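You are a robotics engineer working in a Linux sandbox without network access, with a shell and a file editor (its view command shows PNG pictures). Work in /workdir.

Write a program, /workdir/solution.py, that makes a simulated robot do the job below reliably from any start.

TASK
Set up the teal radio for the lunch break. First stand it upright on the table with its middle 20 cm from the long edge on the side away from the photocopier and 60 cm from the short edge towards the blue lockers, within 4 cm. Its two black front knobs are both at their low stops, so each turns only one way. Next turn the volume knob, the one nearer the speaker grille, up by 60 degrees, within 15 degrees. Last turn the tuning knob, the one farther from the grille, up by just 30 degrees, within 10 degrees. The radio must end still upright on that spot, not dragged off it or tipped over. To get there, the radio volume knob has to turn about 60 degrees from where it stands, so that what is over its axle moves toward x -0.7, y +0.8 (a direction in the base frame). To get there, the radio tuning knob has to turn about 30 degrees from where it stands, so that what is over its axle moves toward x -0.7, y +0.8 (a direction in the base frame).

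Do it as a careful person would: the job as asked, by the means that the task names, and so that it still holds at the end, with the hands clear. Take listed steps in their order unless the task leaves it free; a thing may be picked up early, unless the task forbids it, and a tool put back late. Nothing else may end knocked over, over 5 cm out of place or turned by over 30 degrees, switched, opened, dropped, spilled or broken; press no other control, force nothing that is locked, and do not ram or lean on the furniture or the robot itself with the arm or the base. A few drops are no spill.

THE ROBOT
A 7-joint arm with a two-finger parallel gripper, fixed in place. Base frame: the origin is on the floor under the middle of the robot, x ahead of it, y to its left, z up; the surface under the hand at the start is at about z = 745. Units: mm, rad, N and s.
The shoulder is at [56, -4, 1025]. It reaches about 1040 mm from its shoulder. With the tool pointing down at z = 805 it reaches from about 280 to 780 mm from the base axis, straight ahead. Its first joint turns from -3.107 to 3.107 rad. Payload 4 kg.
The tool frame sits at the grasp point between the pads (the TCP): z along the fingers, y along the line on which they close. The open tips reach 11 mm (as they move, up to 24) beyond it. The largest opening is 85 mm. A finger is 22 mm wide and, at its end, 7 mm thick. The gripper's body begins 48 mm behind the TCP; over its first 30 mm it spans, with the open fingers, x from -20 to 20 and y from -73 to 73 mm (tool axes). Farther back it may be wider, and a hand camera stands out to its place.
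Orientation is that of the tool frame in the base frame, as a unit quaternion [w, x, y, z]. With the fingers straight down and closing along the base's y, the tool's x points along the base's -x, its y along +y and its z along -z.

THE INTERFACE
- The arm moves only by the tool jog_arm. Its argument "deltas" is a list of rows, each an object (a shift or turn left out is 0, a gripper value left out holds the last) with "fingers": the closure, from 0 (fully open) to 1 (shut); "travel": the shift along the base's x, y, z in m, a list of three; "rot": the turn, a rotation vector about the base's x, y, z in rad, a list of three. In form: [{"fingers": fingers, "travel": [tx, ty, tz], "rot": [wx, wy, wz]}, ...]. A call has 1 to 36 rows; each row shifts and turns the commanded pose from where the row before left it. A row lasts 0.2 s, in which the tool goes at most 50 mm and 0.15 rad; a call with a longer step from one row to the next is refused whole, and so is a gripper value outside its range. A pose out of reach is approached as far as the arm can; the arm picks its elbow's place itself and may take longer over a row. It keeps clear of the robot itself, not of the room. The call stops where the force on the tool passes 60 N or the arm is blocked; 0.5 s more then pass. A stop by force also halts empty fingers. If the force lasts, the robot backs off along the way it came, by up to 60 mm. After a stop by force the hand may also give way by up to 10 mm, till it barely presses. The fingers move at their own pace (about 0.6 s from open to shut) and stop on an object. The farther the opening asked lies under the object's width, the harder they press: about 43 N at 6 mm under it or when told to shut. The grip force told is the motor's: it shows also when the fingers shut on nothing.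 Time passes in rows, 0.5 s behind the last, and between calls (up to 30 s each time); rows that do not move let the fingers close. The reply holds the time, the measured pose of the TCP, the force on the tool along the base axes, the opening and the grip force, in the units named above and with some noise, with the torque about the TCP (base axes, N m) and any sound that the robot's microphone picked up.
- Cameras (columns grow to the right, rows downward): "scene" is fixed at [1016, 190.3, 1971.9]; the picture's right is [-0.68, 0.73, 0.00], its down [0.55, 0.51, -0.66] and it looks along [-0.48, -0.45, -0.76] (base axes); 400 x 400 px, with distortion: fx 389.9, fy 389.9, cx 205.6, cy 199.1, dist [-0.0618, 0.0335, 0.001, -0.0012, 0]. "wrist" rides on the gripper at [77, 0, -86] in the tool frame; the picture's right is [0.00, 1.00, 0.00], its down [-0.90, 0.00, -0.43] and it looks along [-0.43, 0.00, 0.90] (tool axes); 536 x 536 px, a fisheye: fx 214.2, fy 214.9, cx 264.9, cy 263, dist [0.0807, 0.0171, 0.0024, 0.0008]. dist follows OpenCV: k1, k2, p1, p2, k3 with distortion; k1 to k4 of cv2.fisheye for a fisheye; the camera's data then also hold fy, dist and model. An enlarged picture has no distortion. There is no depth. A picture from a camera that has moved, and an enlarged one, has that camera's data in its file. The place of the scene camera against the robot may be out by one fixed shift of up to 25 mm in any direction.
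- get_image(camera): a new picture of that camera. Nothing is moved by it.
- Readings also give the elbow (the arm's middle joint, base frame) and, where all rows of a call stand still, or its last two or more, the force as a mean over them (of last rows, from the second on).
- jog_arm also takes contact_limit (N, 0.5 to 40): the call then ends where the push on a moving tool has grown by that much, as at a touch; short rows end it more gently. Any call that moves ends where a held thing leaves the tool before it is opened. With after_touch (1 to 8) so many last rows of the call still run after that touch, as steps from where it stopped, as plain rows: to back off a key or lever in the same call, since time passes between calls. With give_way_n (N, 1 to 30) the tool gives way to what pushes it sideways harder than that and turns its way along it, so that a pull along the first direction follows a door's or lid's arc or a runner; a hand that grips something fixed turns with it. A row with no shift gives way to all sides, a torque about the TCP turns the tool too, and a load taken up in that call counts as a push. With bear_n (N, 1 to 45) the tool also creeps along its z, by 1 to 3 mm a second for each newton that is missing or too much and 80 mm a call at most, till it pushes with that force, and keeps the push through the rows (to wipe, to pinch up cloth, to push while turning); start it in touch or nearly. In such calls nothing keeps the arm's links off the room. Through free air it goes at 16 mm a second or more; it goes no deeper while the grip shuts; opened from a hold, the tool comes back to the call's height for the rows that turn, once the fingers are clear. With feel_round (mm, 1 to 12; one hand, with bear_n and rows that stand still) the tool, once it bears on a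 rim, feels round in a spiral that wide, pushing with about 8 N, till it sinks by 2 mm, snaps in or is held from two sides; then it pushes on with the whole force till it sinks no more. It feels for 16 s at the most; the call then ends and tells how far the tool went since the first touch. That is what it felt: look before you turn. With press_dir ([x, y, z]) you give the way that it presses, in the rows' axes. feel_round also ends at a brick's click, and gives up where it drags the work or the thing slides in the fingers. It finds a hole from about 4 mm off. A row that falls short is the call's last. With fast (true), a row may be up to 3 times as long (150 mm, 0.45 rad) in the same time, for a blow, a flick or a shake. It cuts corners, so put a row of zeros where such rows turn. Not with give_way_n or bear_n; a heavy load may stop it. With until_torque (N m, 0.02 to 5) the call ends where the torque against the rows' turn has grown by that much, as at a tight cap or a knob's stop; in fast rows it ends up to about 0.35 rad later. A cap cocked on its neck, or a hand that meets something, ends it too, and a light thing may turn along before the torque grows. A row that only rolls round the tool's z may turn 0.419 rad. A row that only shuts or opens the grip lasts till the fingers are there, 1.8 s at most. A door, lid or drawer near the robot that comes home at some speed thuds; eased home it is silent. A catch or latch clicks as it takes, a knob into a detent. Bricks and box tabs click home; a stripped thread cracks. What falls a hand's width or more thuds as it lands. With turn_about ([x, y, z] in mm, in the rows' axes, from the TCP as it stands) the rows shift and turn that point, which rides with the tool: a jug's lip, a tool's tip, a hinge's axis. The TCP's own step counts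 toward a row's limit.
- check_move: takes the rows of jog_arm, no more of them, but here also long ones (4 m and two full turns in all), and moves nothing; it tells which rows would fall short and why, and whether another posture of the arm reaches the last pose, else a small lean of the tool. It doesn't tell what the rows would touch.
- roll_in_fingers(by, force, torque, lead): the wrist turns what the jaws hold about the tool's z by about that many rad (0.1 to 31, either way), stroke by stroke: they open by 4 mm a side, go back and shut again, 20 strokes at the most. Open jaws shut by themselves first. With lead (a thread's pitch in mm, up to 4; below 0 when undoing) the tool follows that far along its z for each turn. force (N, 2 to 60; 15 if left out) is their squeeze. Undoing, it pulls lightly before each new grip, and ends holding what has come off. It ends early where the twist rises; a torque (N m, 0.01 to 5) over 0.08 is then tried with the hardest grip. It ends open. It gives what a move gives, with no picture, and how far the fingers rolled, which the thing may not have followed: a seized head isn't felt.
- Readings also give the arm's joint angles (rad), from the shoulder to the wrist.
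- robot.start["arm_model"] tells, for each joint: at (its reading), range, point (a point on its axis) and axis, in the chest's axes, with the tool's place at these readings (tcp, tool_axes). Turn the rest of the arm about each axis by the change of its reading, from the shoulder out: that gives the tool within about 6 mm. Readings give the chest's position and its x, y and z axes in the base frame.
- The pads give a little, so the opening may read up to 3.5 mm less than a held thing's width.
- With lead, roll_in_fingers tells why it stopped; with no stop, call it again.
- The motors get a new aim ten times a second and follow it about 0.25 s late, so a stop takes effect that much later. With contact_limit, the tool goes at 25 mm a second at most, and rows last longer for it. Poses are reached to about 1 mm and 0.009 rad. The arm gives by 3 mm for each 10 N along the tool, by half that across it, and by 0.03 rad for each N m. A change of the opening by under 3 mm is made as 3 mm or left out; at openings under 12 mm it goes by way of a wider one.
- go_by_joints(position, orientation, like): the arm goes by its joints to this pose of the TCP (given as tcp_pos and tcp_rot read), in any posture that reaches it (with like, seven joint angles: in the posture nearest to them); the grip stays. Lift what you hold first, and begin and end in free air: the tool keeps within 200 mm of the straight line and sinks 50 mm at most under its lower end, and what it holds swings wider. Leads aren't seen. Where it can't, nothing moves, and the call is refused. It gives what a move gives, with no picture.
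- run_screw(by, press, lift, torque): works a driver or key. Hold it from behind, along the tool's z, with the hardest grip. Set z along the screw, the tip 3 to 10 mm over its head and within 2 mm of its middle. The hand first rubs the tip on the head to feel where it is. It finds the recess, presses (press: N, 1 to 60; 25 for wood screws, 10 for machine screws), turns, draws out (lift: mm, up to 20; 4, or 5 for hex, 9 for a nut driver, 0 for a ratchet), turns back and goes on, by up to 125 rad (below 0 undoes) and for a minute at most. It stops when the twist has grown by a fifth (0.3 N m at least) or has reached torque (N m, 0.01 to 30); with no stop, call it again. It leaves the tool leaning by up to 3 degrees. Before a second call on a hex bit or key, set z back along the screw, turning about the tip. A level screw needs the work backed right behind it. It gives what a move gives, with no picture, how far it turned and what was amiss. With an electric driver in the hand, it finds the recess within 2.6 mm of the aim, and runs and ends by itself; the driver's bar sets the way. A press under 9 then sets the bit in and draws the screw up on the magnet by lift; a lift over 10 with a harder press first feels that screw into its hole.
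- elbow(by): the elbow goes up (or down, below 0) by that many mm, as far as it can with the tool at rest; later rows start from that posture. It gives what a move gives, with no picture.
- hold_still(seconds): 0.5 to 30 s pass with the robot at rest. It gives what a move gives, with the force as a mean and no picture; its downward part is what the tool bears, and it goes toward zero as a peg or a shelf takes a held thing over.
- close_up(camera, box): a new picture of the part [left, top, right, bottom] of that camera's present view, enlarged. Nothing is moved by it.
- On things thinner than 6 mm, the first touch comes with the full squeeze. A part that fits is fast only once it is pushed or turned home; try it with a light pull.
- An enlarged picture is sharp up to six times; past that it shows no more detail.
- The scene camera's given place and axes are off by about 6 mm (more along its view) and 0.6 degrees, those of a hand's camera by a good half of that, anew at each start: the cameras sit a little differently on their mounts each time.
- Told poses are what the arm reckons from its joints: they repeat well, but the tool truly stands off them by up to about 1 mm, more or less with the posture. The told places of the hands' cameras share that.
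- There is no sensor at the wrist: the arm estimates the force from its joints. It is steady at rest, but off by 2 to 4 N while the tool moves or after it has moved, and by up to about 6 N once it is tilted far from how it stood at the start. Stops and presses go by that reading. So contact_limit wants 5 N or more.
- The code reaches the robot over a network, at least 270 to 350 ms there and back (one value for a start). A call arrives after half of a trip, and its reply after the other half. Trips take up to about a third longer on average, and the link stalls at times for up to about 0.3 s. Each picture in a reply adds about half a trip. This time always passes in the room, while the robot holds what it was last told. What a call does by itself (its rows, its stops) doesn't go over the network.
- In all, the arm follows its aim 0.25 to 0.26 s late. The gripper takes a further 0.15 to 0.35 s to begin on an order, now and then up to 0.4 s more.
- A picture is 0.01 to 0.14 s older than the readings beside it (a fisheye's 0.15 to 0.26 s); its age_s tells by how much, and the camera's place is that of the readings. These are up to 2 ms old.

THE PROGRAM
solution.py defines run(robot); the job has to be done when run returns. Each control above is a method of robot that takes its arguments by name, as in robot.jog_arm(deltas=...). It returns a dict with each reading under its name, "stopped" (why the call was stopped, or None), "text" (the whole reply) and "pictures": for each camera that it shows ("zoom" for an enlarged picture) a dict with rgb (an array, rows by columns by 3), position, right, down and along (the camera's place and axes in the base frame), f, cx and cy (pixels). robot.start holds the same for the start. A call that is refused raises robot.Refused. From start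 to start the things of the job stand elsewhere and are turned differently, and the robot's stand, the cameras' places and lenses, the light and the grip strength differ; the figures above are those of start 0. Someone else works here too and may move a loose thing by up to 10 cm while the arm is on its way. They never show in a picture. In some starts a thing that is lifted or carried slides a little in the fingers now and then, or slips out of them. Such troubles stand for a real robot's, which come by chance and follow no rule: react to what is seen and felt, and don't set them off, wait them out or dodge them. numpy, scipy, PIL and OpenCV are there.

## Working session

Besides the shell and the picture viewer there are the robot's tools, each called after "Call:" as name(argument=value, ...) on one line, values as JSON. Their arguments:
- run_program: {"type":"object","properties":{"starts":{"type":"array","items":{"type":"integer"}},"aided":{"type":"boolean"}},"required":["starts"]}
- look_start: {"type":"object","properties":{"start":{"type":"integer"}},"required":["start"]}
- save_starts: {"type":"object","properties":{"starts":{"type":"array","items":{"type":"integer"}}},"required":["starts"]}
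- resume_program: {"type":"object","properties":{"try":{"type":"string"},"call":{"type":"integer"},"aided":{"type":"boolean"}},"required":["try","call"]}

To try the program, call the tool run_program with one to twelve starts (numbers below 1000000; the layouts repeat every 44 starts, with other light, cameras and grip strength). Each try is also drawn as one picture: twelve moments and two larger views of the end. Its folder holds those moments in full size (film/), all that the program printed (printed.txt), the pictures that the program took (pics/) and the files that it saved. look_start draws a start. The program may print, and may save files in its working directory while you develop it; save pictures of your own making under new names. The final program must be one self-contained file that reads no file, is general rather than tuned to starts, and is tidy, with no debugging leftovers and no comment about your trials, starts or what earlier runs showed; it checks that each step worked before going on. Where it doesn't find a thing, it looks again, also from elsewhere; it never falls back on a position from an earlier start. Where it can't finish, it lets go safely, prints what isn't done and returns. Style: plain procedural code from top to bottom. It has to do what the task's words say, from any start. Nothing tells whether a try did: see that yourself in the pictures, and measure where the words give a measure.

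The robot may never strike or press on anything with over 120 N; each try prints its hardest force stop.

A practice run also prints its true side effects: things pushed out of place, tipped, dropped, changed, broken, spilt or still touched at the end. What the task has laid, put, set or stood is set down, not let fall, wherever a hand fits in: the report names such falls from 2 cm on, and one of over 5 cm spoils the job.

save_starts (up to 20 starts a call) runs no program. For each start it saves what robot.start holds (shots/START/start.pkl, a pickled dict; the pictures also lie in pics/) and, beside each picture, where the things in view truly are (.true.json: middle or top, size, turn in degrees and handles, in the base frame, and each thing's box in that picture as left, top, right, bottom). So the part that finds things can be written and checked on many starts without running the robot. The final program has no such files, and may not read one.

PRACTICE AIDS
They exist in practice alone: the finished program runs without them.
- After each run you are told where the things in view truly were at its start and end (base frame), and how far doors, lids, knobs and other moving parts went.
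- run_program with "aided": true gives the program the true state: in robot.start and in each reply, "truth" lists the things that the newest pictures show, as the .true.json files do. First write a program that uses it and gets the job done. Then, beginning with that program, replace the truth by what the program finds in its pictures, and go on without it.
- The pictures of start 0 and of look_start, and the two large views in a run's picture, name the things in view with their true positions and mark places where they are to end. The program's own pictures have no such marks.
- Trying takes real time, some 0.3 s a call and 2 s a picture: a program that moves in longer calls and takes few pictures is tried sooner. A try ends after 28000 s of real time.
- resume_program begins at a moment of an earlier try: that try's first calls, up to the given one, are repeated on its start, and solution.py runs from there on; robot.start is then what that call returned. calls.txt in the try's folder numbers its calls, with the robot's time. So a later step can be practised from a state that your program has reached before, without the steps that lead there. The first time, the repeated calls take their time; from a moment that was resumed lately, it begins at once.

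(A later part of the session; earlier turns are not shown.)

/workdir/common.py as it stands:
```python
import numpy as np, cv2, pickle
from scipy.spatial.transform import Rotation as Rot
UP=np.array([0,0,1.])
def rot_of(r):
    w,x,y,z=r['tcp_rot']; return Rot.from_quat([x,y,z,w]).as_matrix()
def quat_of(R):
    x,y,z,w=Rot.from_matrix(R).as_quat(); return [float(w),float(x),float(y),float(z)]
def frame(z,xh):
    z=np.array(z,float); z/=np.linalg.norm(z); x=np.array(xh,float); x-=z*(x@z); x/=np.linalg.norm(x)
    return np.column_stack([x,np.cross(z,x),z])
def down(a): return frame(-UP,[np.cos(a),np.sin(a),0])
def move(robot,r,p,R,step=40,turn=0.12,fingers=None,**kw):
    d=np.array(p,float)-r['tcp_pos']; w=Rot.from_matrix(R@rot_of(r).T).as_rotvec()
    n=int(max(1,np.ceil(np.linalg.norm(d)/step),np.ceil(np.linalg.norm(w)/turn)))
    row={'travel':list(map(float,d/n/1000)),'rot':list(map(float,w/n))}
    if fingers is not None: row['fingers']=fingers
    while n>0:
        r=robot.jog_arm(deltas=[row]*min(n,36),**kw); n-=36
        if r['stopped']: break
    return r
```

Call:
run_program(starts=[22], aided=true)

```text
start 22: the program ran to its end; ended at 33 s after 25 calls; force stops 0; side effects: none; picture: runs/006_start22/film.png
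truly, at the start (base frame, mm): radio middle [277.0, -477.0, 841.0], turned -92.0 degrees; lunch table top [150.0, -650.0, 745.0], turned -90.0 degrees; radio volume knob middle [224.0, -528.0, 801.0], turned to 0.0 degrees (shut 0.0, open 270.0); radio tuning knob middle [223.0, -575.0, 801.0], turned to 0.0 degrees (shut 0.0, open 270.0); empty cherry can middle [-270.0, -350.0, 806.0], turned -40.0 degrees; label maker q key middle [-298.0, -425.0, 774.0], slid to -0.0 (shut 0.0, open 2.0); label maker w key middle [-298.0, -445.0, 774.0], slid to -0.0 (shut 0.0, open 2.0); label maker e key middle [-298.0, -465.0, 774.0], slid to -0.0 (shut 0.0, open 2.0); label maker r key middle [-298.0, -485.0, 774.0], slid to -0.0 (shut 0.0, open 2.0); label maker a key middle [-318.0, -435.0, 774.0], slid to -0.0 (shut 0.0, open 2.0); label maker s key middle [-318.0, -455.0, 774.0], slid to -0.0 (shut 0.0, open 2.0); label maker t key middle [-298.0, -505.0, 774.0], slid to -0.0 (shut 0.0, open 2.0); label maker d key middle [-318.0, -475.0, 774.0], slid to -0.0 (shut 0.0, open 2.0); label maker y key middle [-298.0, -525.0, 774.0], slid to -0.0 (shut 0.0, open 2.0); label maker f key middle [-318.0, -495.0, 774.0], slid to -0.0 (shut 0.0, open 2.0); label maker middle [-313.0, -515.0, 776.0], turned -90.0 degrees
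truly, at the end (base frame, mm): radio middle [277.0, -477.0, 841.0], turned -92.0 degrees; lunch table top [150.0, -650.0, 745.0], turned -90.0 degrees; radio volume knob middle [224.0, -528.0, 801.0], turned to 0.0 degrees (shut 0.0, open 270.0); radio tuning knob middle [223.0, -575.0, 801.0], turned to 0.0 degrees (shut 0.0, open 270.0); sugar pourer middle [50.0, -690.0, 812.0], turned -90.0 degrees; salt shaker middle [150.0, -670.0, 789.0], turned -90.0 degrees; pepper mill middle [230.0, -680.0, 835.0], turned -90.0 degrees; paper napkin middle [10.0, -890.0, 745.0], its own corners [[-83.0, -825.0, 745.0], [-55.0, -983.0, 745.0], [102.0, -955.0, 745.0], [75.0, -797.0, 745.0]], 100% lying open; orange mug middle [350.0, -839.0, 793.0], turned -90.0 degrees; empty ginger can middle [250.0, -900.0, 806.0], turned 10.0 degrees; label maker u key middle [-298.0, -545.0, 774.0], slid to -0.0 (shut 0.0, open 2.0); label maker i key middle [-298.0, -565.0, 774.0], slid to -0.0 (shut 0.0, open 2.0); label maker y key middle [-298.0, -525.0, 774.0], slid to -0.0 (shut 0.0, open 2.0); label maker o key middle [-298.0, -585.0, 774.0], slid to -0.0 (shut 0.0, open 2.0); label maker t key middle [-298.0, -505.0, 774.0], slid to -0.0 (shut 0.0, open 2.0); label maker p key middle [-298.0, -605.0, 774.0], slid to -0.0 (shut 0.0, open 2.0)
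truly, parts that move: radio volume knob turns from 0 (shut) to 270 (open) degrees: 0 at the start, 0 to 0 on the way, 0 at the end; radio tuning knob turns from 0 (shut) to 270 (open) degrees: 0 at the start, 0 to 0 on the way, 0 at the end; label maker q key slides from 0 (shut) to 2 (open) mm: -0 at the start, -0 to -0 on the way, -0 at the end; label maker w key slides from 0 (shut) to 2 (open) mm: -0 at the start, -0 to -0 on the way, -0 at the end; label maker e key slides from 0 (shut) to 2 (open) mm: -0 at the start, -0 to -0 on the way, -0 at the end; label maker r key slides from 0 (shut) to 2 (open) mm: -0 at the start, -0 to -0 on the way, -0 at the end; label maker a key slides from 0 (shut) to 2 (open) mm: -0 at the start, -0 to -0 on the way, -0 at the end; label maker s key slides from 0 (shut) to 2 (open) mm: -0 at the start, -0 to -0 on the way, -0 at the end
a [100.5, -450.1, 1199.1] [-0.001, -0.707, 0.708, 0.001] [-1.679, 0.391, -0.372, 0.901, 0.15, 1.873, -0.195] None [-1.1, 1.1, -1.6] 85.3
b [199.3, -300.3, 1200.4] [0.0, 0.708, -0.706, -0.001] [-1.522, 0.075, -0.426, 1.293, 0.033, 1.782, -0.464] None [-0.2, -0.2, -1.3] 85.3
top [201.1, -473.8, 1030.1] [-0.002, 1.0, -0.015, -0.001] [-1.663, 0.546, -0.665, 1.29, 0.33, 1.419, 0.99] None [-0.4, 0.3, -0.3] 85.3
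front [33.2, -496.0, 940.8] [0.009, 0.866, -0.013, 0.499] [-2.562, 1.107, -0.958, 1.346, -0.185, 1.286, 1.894] None [0.5, -1.8, 0.7] 85.3
near [116.3, -548.7, 830.2] [0.008, 0.793, -0.013, 0.609] [-2.407, 1.491, -0.963, 1.213, -0.236, 1.19, 2.042] None [0.5, -0.8, -0.8] 85.3
near2 [180.5, -549.9, 825.3] [0.01, 0.867, -0.013, 0.498] [-2.278, 1.292, -0.902, 1.398, -0.199, 0.908, 1.922] None [-0.9, -1.0, 1.7] 85.3
0.3 [180.5, -549.9, 825.3] [0.007, 0.867, -0.009, 0.498] [-2.274, 1.293, -0.901, 1.389, -0.197, 0.922, 1.922] None [-1.0, -1.1, 1.9] 60.1
0.5 [180.6, -550.2, 825.4] [0.007, 0.867, -0.009, 0.498] [-2.272, 1.293, -0.901, 1.388, -0.197, 0.922, 1.922] None [-1.1, -0.6, 1.5] 42.0
0.6 [180.7, -550.2, 825.4] [0.008, 0.867, -0.01, 0.498] [-2.272, 1.293, -0.901, 1.388, -0.197, 0.922, 1.922] None [-1.0, -0.6, 1.4] 34.0
```

```bash
cd /workdir; python3 - <<'E'
import pickle,cv2,numpy as np
k=pickle.load(open('/workdir/runs/006_start22/keep.pkl','rb'))
ims=[cv2.resize(k[n]['rgb'],(536,536)) for n in ('a','b','top','topz','front','frontz','near','nearz','near2','near2z','scene','near3')]
cv2.imwrite('/workdir/m1.png',np.vstack([np.hstack(ims[:3]),np.hstack(ims[3:6])])[...,::-1])
cv2.imwrite('/workdir/m2.png',np.vstack([np.hstack(ims[6:9]),np.hstack(ims[9:])])[...,::-1])
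for n in k: print(n,k[n]['f'],k[n]['cx'],k[n]['cy'],k[n]['along'])
E
```

```text
a 214.2 264.9 263.0 [ 6.000e-04  4.301e-01 -9.028e-01]
b 214.2 264.9 263.0 [-0.0015  0.432  -0.9019]
top 214.2 264.9 263.0 [-0.4301  0.0167 -0.9026]
topz 417.3 258.5 541.7 [-0.4301  0.0167 -0.9026]
front 214.2 264.9 263.0 [ 0.5658 -0.0196 -0.8243]
frontz 496.4 258.5 335.0 [ 0.5658 -0.0196 -0.8243]
near 214.2 264.9 263.0 [ 0.7617 -0.0223 -0.6475]
nearz 909.7 253.4 327.6 [ 0.7618 -0.0221 -0.6474]
near2 214.2 264.9 263.0 [ 0.5649 -0.0213 -0.8249]
near2z 772.0 255.2 239.7 [ 0.5649 -0.0213 -0.8249]
scene 454.3 205.6 199.1 [ 0.4451  0.6485 -0.6176]
scenez 902.2 211.0 238.5 [ 0.4451  0.6485 -0.6176]
near3 214.2 264.9 263.0 [ 0.565  -0.0165 -0.8249]
```

View /workdir/m1.png

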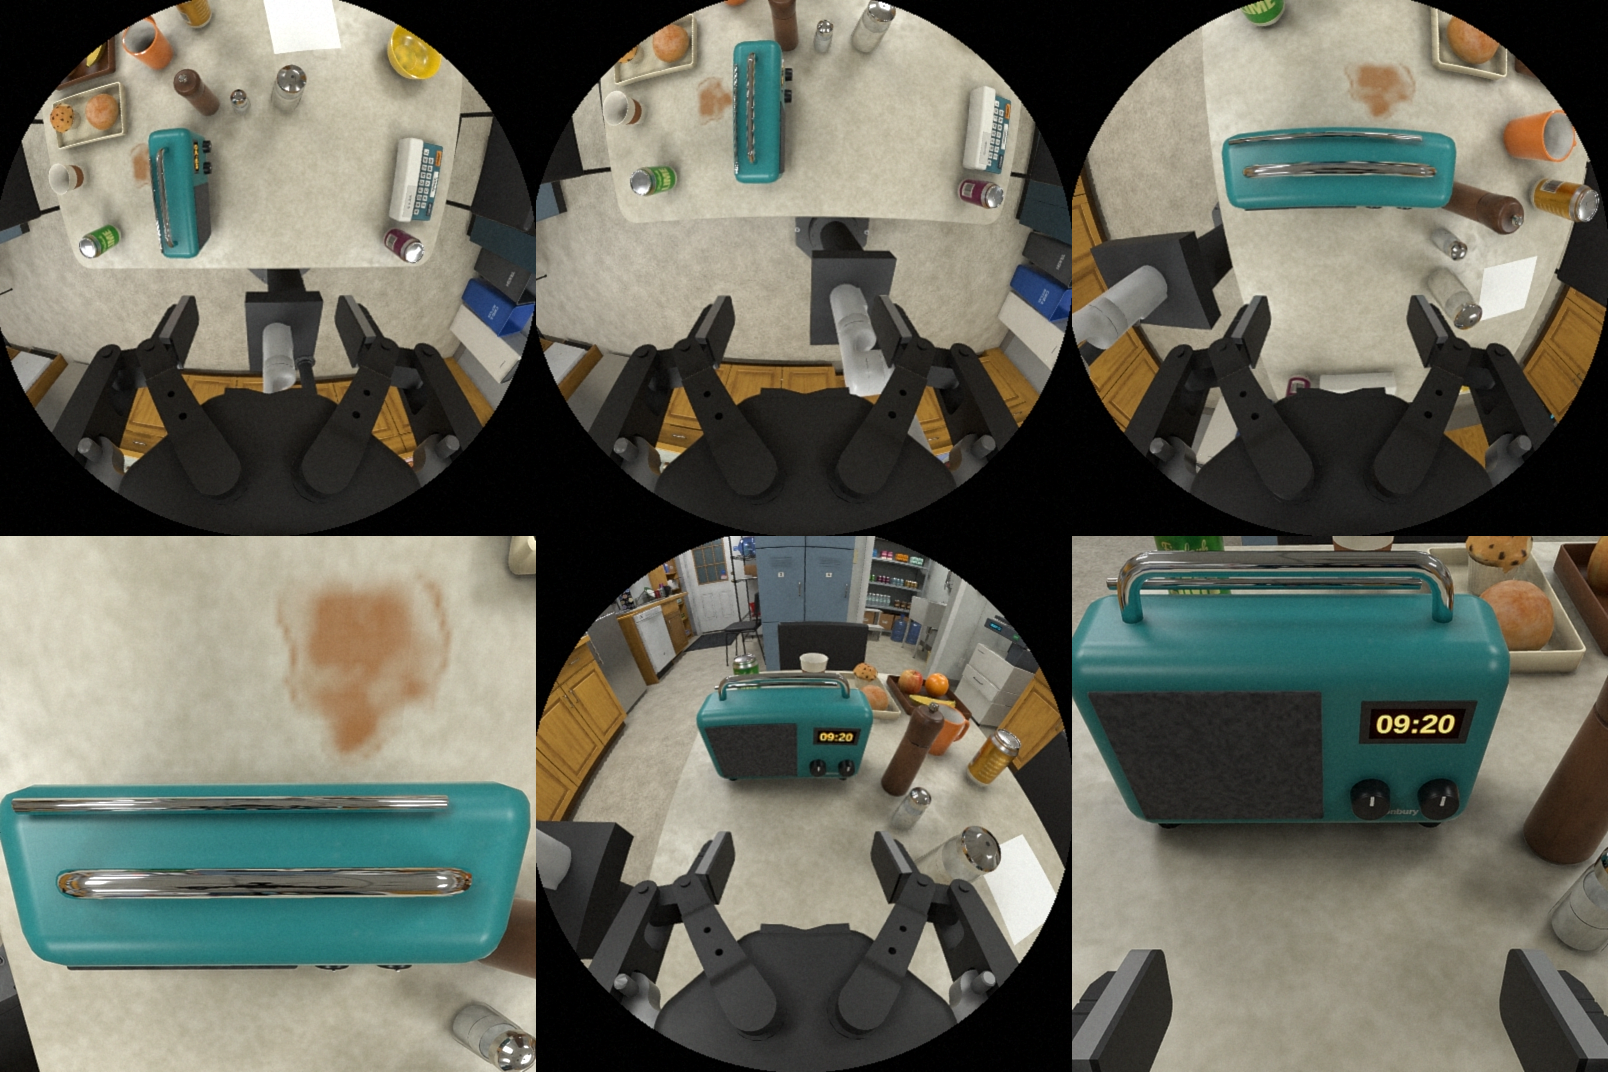

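View /workdir/m2.png

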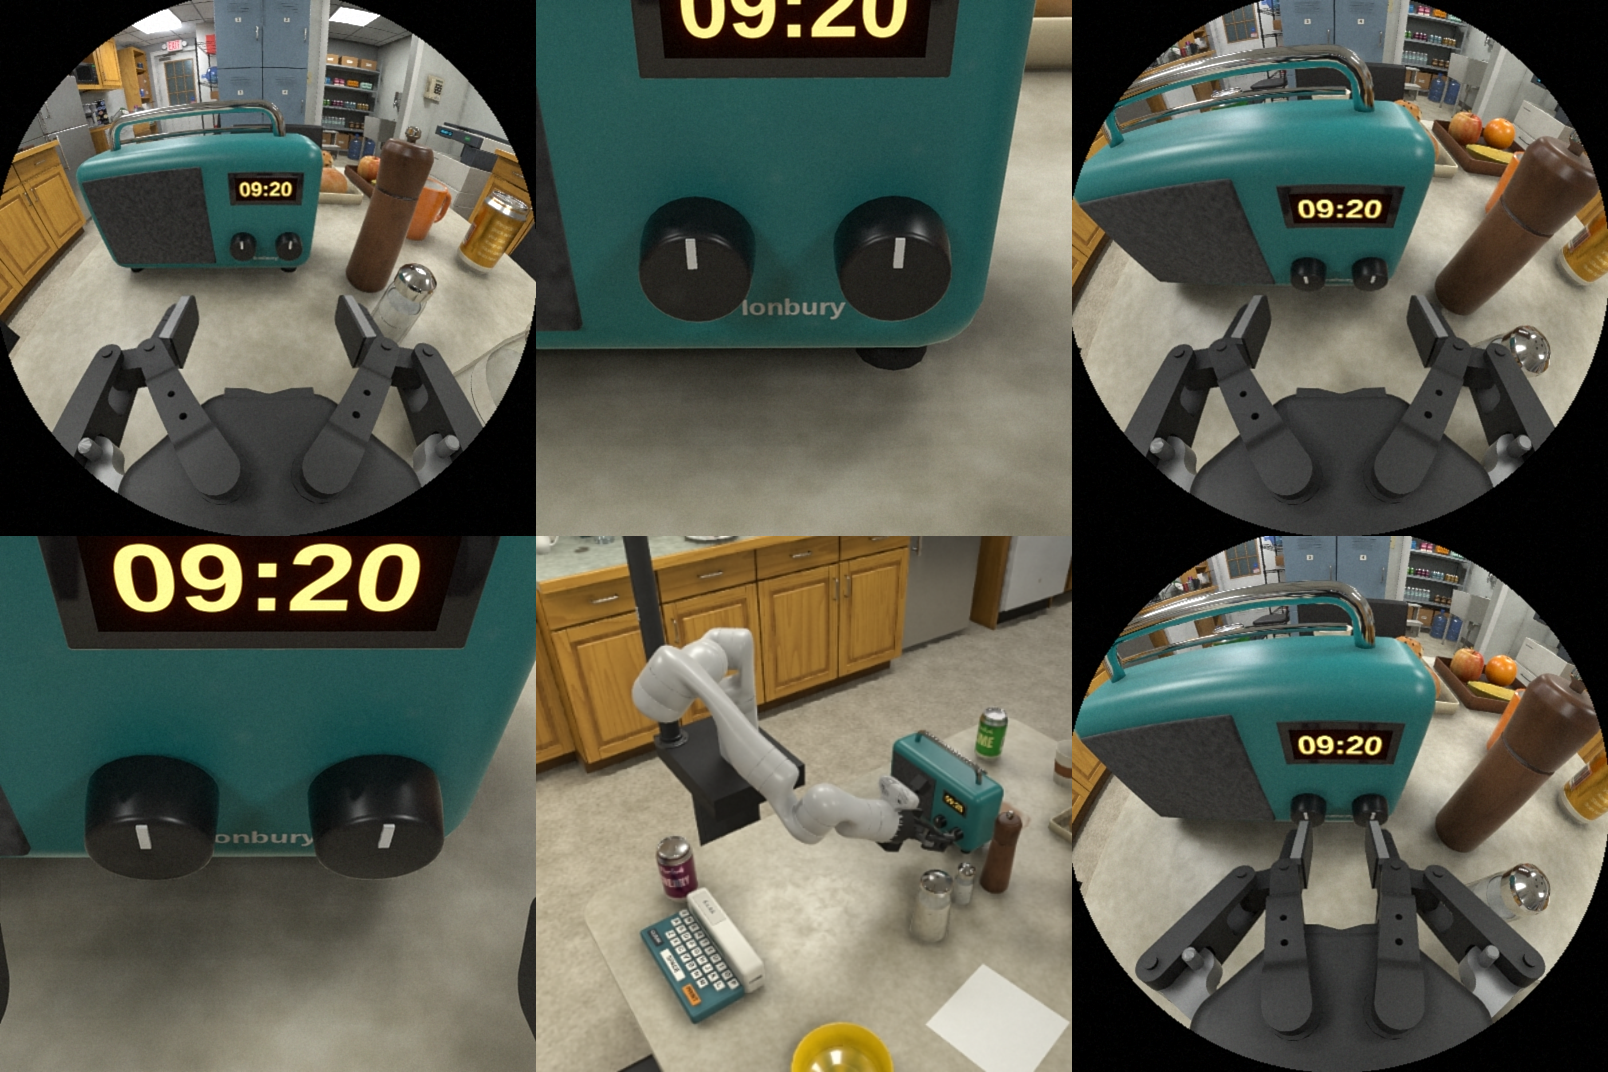

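```bash
cd /workdir; cat common.py > solution.py; cat >> solution.py <<'E'
def wrap(a): return (a+np.pi)%(2*np.pi)-np.pi
def azim(p): return np.arctan2(p[1],p[0]-60)
def follow(robot,r,poses,**kw):
    p0=np.array(r['tcp_pos']); R0=rot_of(r); rows=[]
    for p,R in poses:
        rows.append({'travel':list(map(float,(p-p0)/1000)),'rot':list(map(float,Rot.from_matrix(R@R0.T).as_rotvec()))}); p0,R0=p,R
    for i in range(0,len(rows),36):
        r=robot.jog_arm(deltas=rows[i:i+36],**kw)
        if r['stopped']: break
    return r
def yaw_now(r):
    R=rot_of(r); az=azim(r['tcp_pos']); a=np.arctan2(R[1,0],R[0,0]); q7=r['joint angles'][6]
    return az+q7+wrap(a-az-q7)
def godown(robot,r,p,a,step=40,turn=0.13,**kw):
    p0=np.array(r['tcp_pos']); p=np.array(p,float); a0=yaw_now(r)
    n=int(max(1,np.ceil(np.linalg.norm(p-p0)/step),np.ceil(abs(a-a0)/turn)))
    return follow(robot,r,[(p0+(p-p0)*i/n,down(a0+(a-a0)*i/n)) for i in range(1,n+1)],**kw)
def run(robot):
    r=robot.start; keep={}; T={}
    def upd(r):
        for t in r['truth']: T[t['name']]=t
    def snap(n,box=None,cam='wrist'):
        if box is None: z=robot.get_image(camera=cam); keep[n]=z['pictures'][cam]
        else: z=robot.close_up(camera=cam,box=box); keep[n]=z['pictures']['zoom']
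        upd(z); keep[n]['truth']=z['truth']; keep[n]['tcp']=(z['tcp_pos'],z['tcp_rot']) if 'tcp_pos' in z else None
    def info(n): print(n,r['time_s'],r['tcp_pos'],r['joint angles'],r['stopped'],'F',r['ft_force'],r['wrist_torque'],r['opening'],r['grasp_force'],[l for l in r['text'].split('\n') if 'sound' in l or 'hear' in l])
    def radio():
        t=T['radio']; print('   radio',t['centre'],t['yaw'],t['tilt']); return np.array(t['centre']),np.radians(t['yaw'])
    upd(r); radio()
    p=np.array(r['tcp_pos']); p[2]=1100
    r=move(robot,r,p,rot_of(r))
    r=godown(robot,r,[0,-420,1200],np.radians(-90)); snap('a'); radio()
    r=godown(robot,r,[250,-300,1200],np.radians(-90)); snap('b'); radio()
    r=godown(robot,r,[430,-400,1200],np.radians(-90)); snap('c'); info('c'); radio()
    goal=np.array(T['lunch table']['top'])+[0,200,0]; gy=-np.pi/2
    for attempt in range(3):
        c,yaw=radio()
        if np.linalg.norm((c-goal)[:2])<15 and abs(wrap(yaw-gy))<0.15: break
        opts=[]; L=np.radians(160)
        for k in range(-3,4):
            a=yaw+k*np.pi
            if abs(a-azim(c))>L: continue
            for d in (wrap(gy-yaw),wrap(gy-yaw)-np.sign(wrap(gy-yaw))*2*np.pi):
                b=np.clip(a+d,azim(goal)-L,azim(goal)+L); opts.append((abs(a+d-b)*5+abs(d)+0.1*abs(a-azim(c)),a,b))
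        _,a,b=min(opts)
        r=godown(robot,r,[c[0],c[1],1050],a); snap(f'over{attempt}'); info('over'); c,yaw2=radio(); d=wrap(yaw2-yaw); a+=d
        r=godown(robot,r,[c[0],c[1],975],a); snap(f'low{attempt}'); c,yaw3=radio(); a+=wrap(yaw3-yaw2)
        r=robot.jog_arm(deltas=[{'fingers':0.35}])
        r=godown(robot,r,[c[0],c[1],975],a)
        r=godown(robot,r,[c[0],c[1],934],a,step=10); info('at')
        r=robot.jog_arm(deltas=[{'fingers':1.0}]); info('grip')
        r=godown(robot,r,[c[0],c[1],952],a,step=5); info('lift'); snap(f'held{attempt}'); radio()
        for i in range(2): r=robot.jog_arm(deltas=[{},{}]); info('still')
        z=r['tcp_pos'][2]
        r=godown(robot,r,[min(c[0],goal[0]+170),goal[1],z],a,step=20); info('lane')
        if not r['stopped']:
            r=godown(robot,r,[goal[0],goal[1],z],b,step=20,turn=0.1); info('goal'); snap(f'heldb{attempt}'); radio()
        if not r['stopped']:
            p=np.array(r['tcp_pos']); p[2]=930
            r=move(robot,r,p,rot_of(r),step=4,contact_limit=10); info('down')
        r=robot.jog_arm(deltas=[{'fingers':0.3}]); info('open')
        p=np.array(r['tcp_pos']); p[2]=1050
        r=move(robot,r,p,rot_of(r),fingers=0.3); r=robot.jog_arm(deltas=[{'fingers':0.0}]); snap(f'after{attempt}')
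    c,yaw=radio(); ax=np.array([-np.sin(yaw),np.cos(yaw),0]); u=np.cross(ax,UP)
    r=godown(robot,r,c*[1,1,0]-ax*150+UP*1050,np.arctan2(ax[1],ax[0])); snap('side'); info('side')
    e=np.radians(25); zt=ax*np.cos(e)-UP*np.sin(e); R=frame(zt,UP)
    for name,off,ang in (('radio volume knob',52,60),('radio tuning knob',99,30)):
        c,yaw=radio()
        k=c*[1,1,0]-ax*43+u*off+UP*801
        r=move(robot,r,k-zt*130,R); info('look'); snap(name[6:9]+'0'); snap(name[6:9]+'0z',[198,180,338,320])
        k=np.array(T[name]['pivot'])
        Q=lambda s: Rot.from_rotvec(ax*np.radians(s)).as_matrix()@R
        s0=-ang/2
        tip=k-ax*8
        r=move(robot,r,tip-Q(s0)[:,2]*23-ax*35,Q(s0),fingers=0.55); info('pre'); snap(name[6:9]+'1')
        r=move(robot,r,tip-Q(s0)[:,2]*23,Q(s0),step=7); info('on'); snap(name[6:9]+'2')
        r=robot.jog_arm(deltas=[{'fingers':0.74}]); info('grip')
        n=int(ang/5)
        r=follow(robot,r,[(tip-Q(s0+ang*i/n)[:,2]*23,Q(s0+ang*i/n)) for i in range(1,n+1)]); info('turned'); snap(name[6:9]+'3'); print(T[name]['now'])
        r=robot.jog_arm(deltas=[{'fingers':0.55}]); info('open')
        r=move(robot,r,np.array(r['tcp_pos'])-ax*40,rot_of(r),step=10)
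        r=move(robot,r,k-zt*130,R,fingers=0); snap(name[6:9]+'4z',[198,180,338,320]); print(T[name]['now'])
    r=move(robot,r,np.array(r['tcp_pos'])+UP*150,rot_of(r))
    pickle.dump(keep,open('keep.pkl','wb'))
E
```

```text
(no output)
```

Call:
run_program(starts=[0], aided=true)

```text
start 0: the program ran to its end; ended at 116 s after 78 calls; force stops 0; side effects: none; picture: runs/007_start0/film.png
truly, at the start (base frame, mm): radio middle [259.0, -340.0, 841.0], turned 131.0 degrees; lunch table top [100.0, -650.0, 745.0], turned -90.0 degrees; radio volume knob middle [263.0, -267.0, 801.0], turned to 0.0 degrees (shut 0.0, open 270.0); radio tuning knob middle [233.0, -232.0, 801.0], turned to 0.0 degrees (shut 0.0, open 270.0); empty lime can middle [500.0, -370.0, 806.0], turned -90.0 degrees; paper cup middle [570.0, -550.0, 790.0], turned -90.0 degrees; bread roll middle [455.0, -700.0, 772.0]; pepper mill middle [180.0, -680.0, 835.0], turned -90.0 degrees
truly, at the end (base frame, mm): radio middle [100.0, -451.0, 841.0], turned -90.0 degrees; lunch table top [100.0, -650.0, 745.0], turned -90.0 degrees; radio volume knob middle [48.0, -503.0, 801.0], turned to 60.4 degrees (shut 0.0, open 270.0); radio tuning knob middle [48.0, -550.0, 801.0], turned to 29.9 degrees (shut 0.0, open 270.0); sugar pourer middle [0.0, -690.0, 812.0], turned -90.0 degrees; salt shaker middle [100.0, -670.0, 789.0], turned -90.0 degrees; pepper mill middle [180.0, -680.0, 835.0], turned -90.0 degrees; label maker middle [-363.0, -515.0, 776.0], turned -90.0 degrees; empty cherry can middle [-320.0, -350.0, 806.0], turned -40.0 degrees; label maker space key middle [-412.0, -515.0, 774.0], slid to -0.0 (shut 0.0, open 2.0); paper napkin middle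 [-40.0, -890.0, 745.0], its own corners [[-133.0, -825.0, 745.0], [-105.0, -983.0, 745.0], [52.0, -955.0, 745.0], [25.0, -797.0, 745.0]], 100% lying open; yellow bowl middle [-300.0, -830.0, 775.0], turned -90.0 degrees
truly, parts that move: radio volume knob turns from 0 (shut) to 270 (open) degrees: 0 at the start, 0 to 60.4 on the way, 60.4 at the end; radio tuning knob turns from 0 (shut) to 270 (open) degrees: 0 at the start, 0 to 29.9 on the way, 29.9 at the end; label maker d key slides from 0 (shut) to 2 (open) mm: -0 at the start, -0 to -0 on the way, -0 at the end; label maker f key slides from 0 (shut) to 2 (open) mm: -0 at the start, -0 to -0 on the way, -0 at the end; label maker g key slides from 0 (shut) to 2 (open) mm: -0 at the start, -0 to -0 on the way, -0 at the end; label maker h key slides from 0 (shut) to 2 (open) mm: -0 at the start, -0 to -0 on the way, -0 at the end; label maker j key slides from 0 (shut) to 2 (open) mm: -0 at the start, -0 to -0 on the way, -0 at the end; label maker z key slides from 0 (shut) to 2 (open) mm: -0 at the start, -0 to -0 on the way, -0 at the end
4] [0.32, 0.1, 0.09] 11.5 42.9 []
   radio [101.0, -451.0, 859.0] -91.0 0
down 66.7 [100.9, -450.3, 934.0] [-1.525, 0.449, -0.059, 1.66, 0.028, 1.033, -0.119] stopped in row 6: the force on the tool changed by as much as was asked; the commanded pose now lies on the row's line, as far along as the tool got F [0.3, 2.0, -4.9] [-0.3, 0.0, 0.17] 11.5 42.8 []
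open 68.4 [100.3, -449.8, 933.7] [-1.527, 0.445, -0.059, 1.667, 0.028, 1.025, -0.117] None F [1.4, 0.2, 0.1] [-0.03, 0.13, 0.16] 59.6 0.0 []
   radio [101.0, -451.0, 841.0] -90.0 0
   radio [101.0, -451.0, 841.0] -90.0 0
side 75.4 [-49.4, -450.2, 1049.5] [-1.99, 0.389, -0.271, 1.375, 0.105, 1.388, 1.721] None F [3.8, 0.3, 0.0] [0.0, 0.55, 0.01] 85.1 0.0 []
   radio [101.0, -451.0, 841.0] -90.0 0
look 78.8 [-59.0, -502.8, 854.8] [-2.433, 1.265, -0.485, 1.002, -0.443, 1.621, 2.243] None F [1.5, -0.9, 1.7] [0.16, 0.34, 0.0] 85.1 0.0 []
pre 82.1 [-6.1, -497.9, 809.7] [-2.595, 1.3, -0.661, 1.4, -0.461, 1.15, 2.854] None F [-0.9, 2.0, 2.3] [0.11, 0.45, -0.39] 38.0 0.1 []
on 84.6 [29.6, -497.2, 809.3] [-2.573, 1.295, -0.684, 1.484, -0.487, 1.061, 2.864] None F [0.1, 0.6, -1.0] [0.13, -0.03, -0.2] 38.0 0.1 []
grip 87.5 [29.1, -496.9, 809.3] [-2.573, 1.295, -0.684, 1.482, -0.485, 1.063, 2.864] None F [0.3, 0.6, -0.6] [0.12, 0.05, -0.19] 26.5 25.4 []
turned 90.8 [28.0, -506.7, 809.6] [-2.211, 1.372, -0.375, 0.913, -0.503, 1.705, 1.785] None F [0.5, 1.6, 2.3] [-0.2, 0.65, -0.39] 26.5 24.6 []
60.4
open 92.7 [29.2, -507.0, 809.6] [-2.21, 1.372, -0.375, 0.916, -0.503, 1.703, 1.785] None F [2.3, 1.5, 2.4] [-0.1, 0.55, -0.32] 38.0 0.2 []
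60.4
   radio [100.0, -451.0, 841.0] -91.0 0
look 97.8 [-60.1, -550.4, 855.0] [-2.344, 1.353, -0.476, 0.754, -0.471, 1.723, 2.164] None F [2.0, 0.1, 0.0] [0.11, 0.23, 0.03] 85.1 0.1 []
pre 100.7 [-7.3, -546.0, 810.5] [-2.403, 1.326, -0.552, 1.098, -0.482, 1.368, 2.505] None F [-0.5, -0.5, 2.7] [0.08, 0.48, -0.16] 38.9 0.1 []
on 103.2 [26.7, -546.9, 810.9] [-2.389, 1.3, -0.574, 1.204, -0.506, 1.264, 2.527] None F [0.5, 0.0, 1.5] [0.12, 0.38, -0.07] 38.9 0.1 []
grip 105.1 [26.3, -546.0, 810.4] [-2.389, 1.3, -0.572, 1.204, -0.506, 1.265, 2.527] None F [0.3, 1.7, 1.7] [0.11, 0.35, -0.15] 26.5 25.1 []
turned 107.2 [26.0, -552.1, 810.6] [-2.213, 1.384, -0.429, 0.846, -0.506, 1.628, 1.957] None F [-0.8, 1.8, 0.9] [0.11, 0.42, -0.34] 26.5 25.4 []
29.9
open 109.1 [27.5, -552.1, 810.3] [-2.211, 1.382, -0.429, 0.852, -0.506, 1.627, 1.958] None F [1.3, -0.3, 0.9] [0.12, 0.37, 0.01] 38.0 0.1 []
29.9
```

```bash
cd /workdir; head -40 runs/007_start0/printed.txt | cut -c1-260
```

```text
   radio [259.0, -340.0, 841.0] 131.0 0
   radio [259.0, -340.0, 841.0] 131.0 0
   radio [259.0, -340.0, 841.0] 131.0 0
c 11.1 [417.1, -392.7, 1199.3] [-0.848, 0.646, -0.052, 0.436, 0.035, 2.058, -0.744] None F [1.3, 0.5, 0.4] [-0.13, 0.39, 0.07] 85.1 0.1 []
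   radio [259.0, -340.0, 841.0] 131.0 0
   radio [259.0, -340.0, 841.0] 131.0 0
over 13.7 [258.3, -339.3, 1049.9] [-1.164, 0.213, -0.143, 1.609, 0.028, 1.318, 0.164] None F [1.0, 0.1, 2.7] [0.13, 0.19, 0.08] 85.1 0.1 []
   radio [259.0, -340.0, 841.0] 131.0 0
   radio [259.0, -340.0, 841.0] 131.0 0
at 20.8 [259.1, -339.9, 933.5] [-1.169, 0.34, -0.157, 1.843, 0.056, 0.967, 0.129] None F [-0.5, 0.3, 2.3] [-0.16, -0.13, 0.09] 55.2 0.1 []
grip 22.6 [259.1, -340.0, 934.0] [-1.169, 0.339, -0.157, 1.843, 0.058, 0.967, 0.131] None F [-0.9, 0.0, 2.4] [-0.2, -0.15, 0.21] 11.5 42.6 []
lift 24.3 [258.9, -339.9, 952.4] [-1.161, 0.311, -0.154, 1.813, 0.059, 1.021, 0.127] None F [0.9, -0.5, -10.7] [-0.02, 0.01, 0.17] 11.5 43.0 []
   radio [259.0, -341.0, 859.0] 131.0 1
still 26.0 [259.2, -340.2, 952.5] [-1.161, 0.311, -0.154, 1.813, 0.059, 1.021, 0.127] None F [0.8, -0.3, -10.6] [-0.05, 0.01, 0.17] 11.5 43.0 []
still 27.3 [259.1, -340.2, 952.5] [-1.161, 0.311, -0.154, 1.813, 0.059, 1.021, 0.127] None F [1.1, -0.3, -10.6] [-0.05, 0.04, 0.17] 11.5 42.9 []
lane 29.3 [258.9, -450.4, 950.8] [-1.223, 0.517, -0.105, 1.485, 0.061, 1.141, 0.25] None F [1.1, 2.9, -11.0] [-0.59, 0.13, 0.02] 11.5 43.3 []
goal 34.5 [100.9, -449.5, 954.3] [-1.906, 0.508, -0.646, 1.609, 0.332, 1.14, 2.487] None F [2.6, 1.6, -11.5] [-0.22, 0.23, 0.03] 11.5 42.1 []
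   radio [101.0, -450.0, 861.0] -105.0 0
down 37.6 [101.9, -450.1, 933.8] [-1.894, 0.532, -0.632, 1.642, 0.351, 1.084, 2.477] stopped in row 7: the force on the tool changed by as much as was asked; the commanded pose now lies on the row's line, as far along as the tool got F [1.2, 0.8, -8.5] [-0.24,
open 39.0 [100.7, -450.1, 934.4] [-1.902, 0.532, -0.634, 1.642, 0.347, 1.082, 2.484] None F [0.8, 0.8, 1.0] [-0.26, 0.16, 0.17] 59.1 0.1 []
   radio [102.0, -451.0, 841.0] -105.0 0
over 48.4 [103.5, -449.7, 1049.3] [-1.484, 0.347, -0.002, 1.421, -0.005, 1.372, -0.349] None F [-0.3, 0.3, 1.6] [0.13, -0.1, 0.04] 85.1 0.1 []
   radio [102.0, -451.0, 841.0] -105.0 0
   radio [102.0, -451.0, 841.0] -105.0 0
at 54.9 [101.7, -450.9, 934.0] [-1.496, 0.449, -0.019, 1.658, 0.007, 1.035, -0.356] None F [0.8, 0.8, 1.7] [-0.08, 0.19, 0.16] 55.2 0.0 []
grip 56.8 [101.8, -450.9, 933.9] [-1.496, 0.449, -0.019, 1.658, 0.007, 1.033, -0.354] None F [1.1, 0.8, 1.8] [-0.25, 0.16, 0.27] 11.5 42.9 []
lift 58.4 [101.6, -450.2, 951.7] [-1.489, 0.429, -0.012, 1.625, 0.009, 1.091, -0.358] None F [0.5, 0.0, -11.1] [0.2, 0.16, 0.06] 11.5 43.1 []
   radio [101.0, -450.0, 859.0] -105.0 0
still 60.1 [101.5, -450.3, 951.5] [-1.489, 0.429, -0.014, 1.625, 0.009, 1.091, -0.358] None F [0.7, -0.4, -11.2] [0.22, 0.18, 0.05] 11.5 42.9 []
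still 61.3 [101.6, -450.3, 951.5] [-1.489, 0.429, -0.014, 1.625, 0.009, 1.091, -0.358] None F [0.7, -0.5, -11.2] [0.24, 0.19, 0.05] 11.5 43.3 []
lane 62.3 [101.6, -450.3, 951.5] [-1.489, 0.429, -0.014, 1.625, 0.009, 1.091, -0.358] None F [0.5, -0.3, -10.9] [0.2, 0.16, 0.04] 11.5 42.4 []
goal 63.7 [100.5, -449.9, 951.0] [-1.529, 0.428, -0.063, 1.632, 0.028, 1.08, -0.126] None F [0.8, -1.9, -10.4] [0.32, 0.1, 0.09] 11.5 42.9 []
   radio [101.0, -451.0, 859.0] -91.0 0
down 66.7 [100.9, -450.3, 934.0] [-1.525, 0.449, -0.059, 1.66, 0.028, 1.033, -0.119] stopped in row 6: the force on the tool changed by as much as was asked; the commanded pose now lies on the row's line, as far along as the tool got F [0.3, 2.0, -4.9] [-0.3, 
open 68.4 [100.3, -449.8, 933.7] [-1.527, 0.445, -0.059, 1.667, 0.028, 1.025, -0.117] None F [1.4, 0.2, 0.1] [-0.03, 0.13, 0.16] 59.6 0.0 []
   radio [101.0, -451.0, 841.0] -90.0 0
   radio [101.0, -451.0, 841.0] -90.0 0
side 75.4 [-49.4, -450.2, 1049.5] [-1.99, 0.389, -0.271, 1.375, 0.105, 1.388, 1.721] None F [3.8, 0.3, 0.0] [0.0, 0.55, 0.01] 85.1 0.0 []
   radio [101.0, -451.0, 841.0] -90.0 0
look 78.8 [-59.0, -502.8, 854.8] [-2.433, 1.265, -0.485, 1.002, -0.443, 1.621, 2.243] None F [1.5, -0.9, 1.7] [0.16, 0.34, 0.0] 85.1 0.0 []
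```

View /workdir/runs/007_start0/film.png

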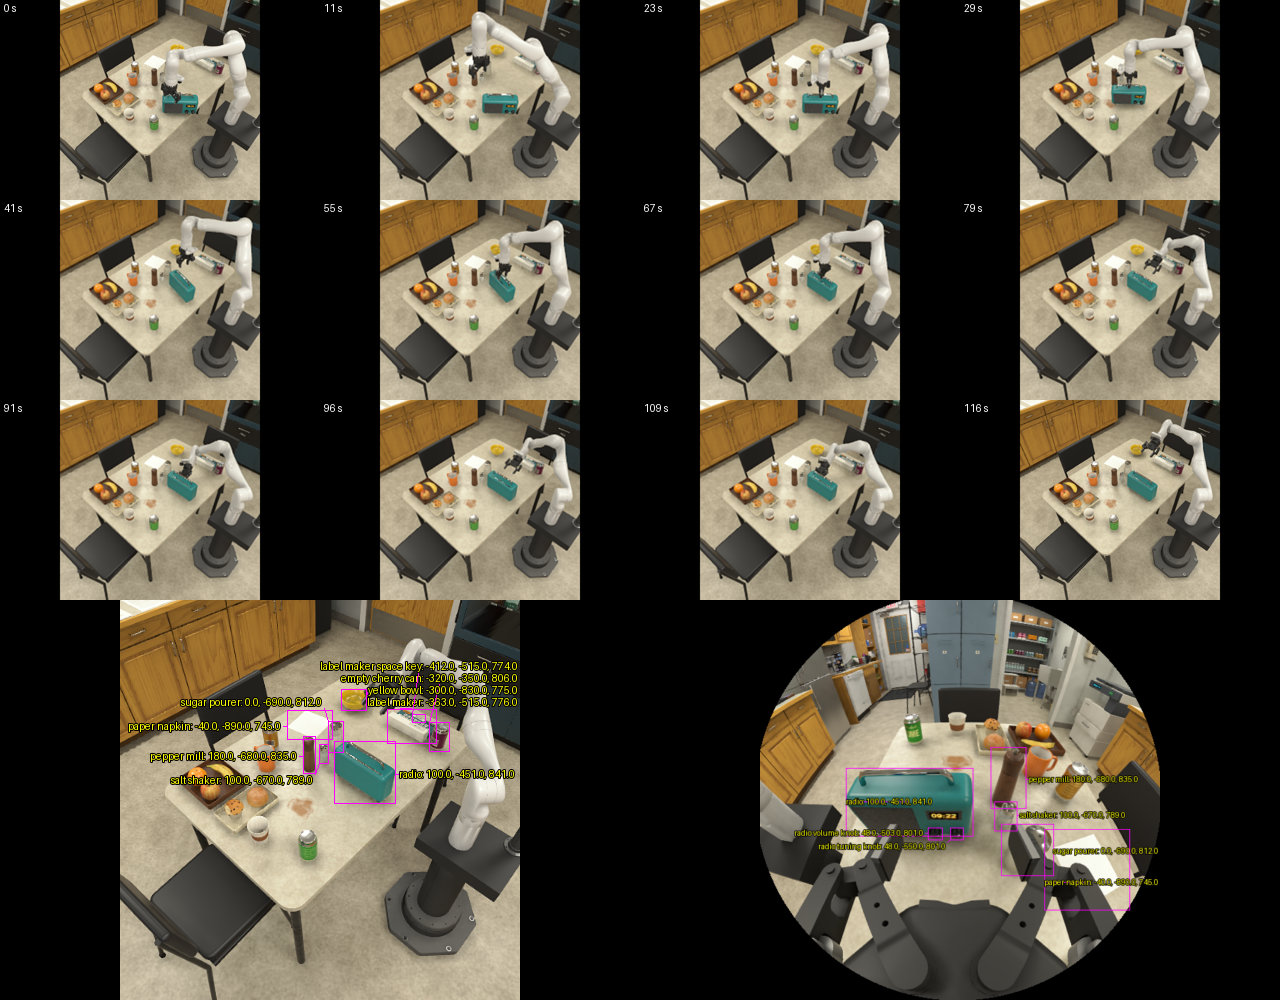

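```bash
cd /workdir; python3 - <<'E'
s=open('solution.py').read()
s=s.replace("def run(robot):\n","def run(robot):\n    log=open('log.txt','w')\n    def print(*a): log.write(' '.join(map(str,a))+'\\n'); log.flush()\n")
s=s.replace("        for i in range(2): r=robot.jog_arm(deltas=[{},{}]); info('still')\n","")
s=s.replace("[430,-400,1200]","[400,-370,1180]").replace("L=np.radians(160)","L=np.radians(160); L2=np.radians(180)").replace("azim(goal)-L,azim(goal)+L)","azim(goal)-L2,azim(goal)+L2)")
s=s.replace("    upd(r); radio()\n","    upd(r); radio()\n    for cam in ('scene','wrist'): keep['start_'+cam]=dict(r['pictures'][cam],truth=r['truth'])\n")
s=s.replace("range(3):\n        c,yaw=radio()","range(4):\n        c,yaw=radio()")
open('solution.py','w').write(s)
E
cp solution.py aided1.py
```

```text
(no output)
```

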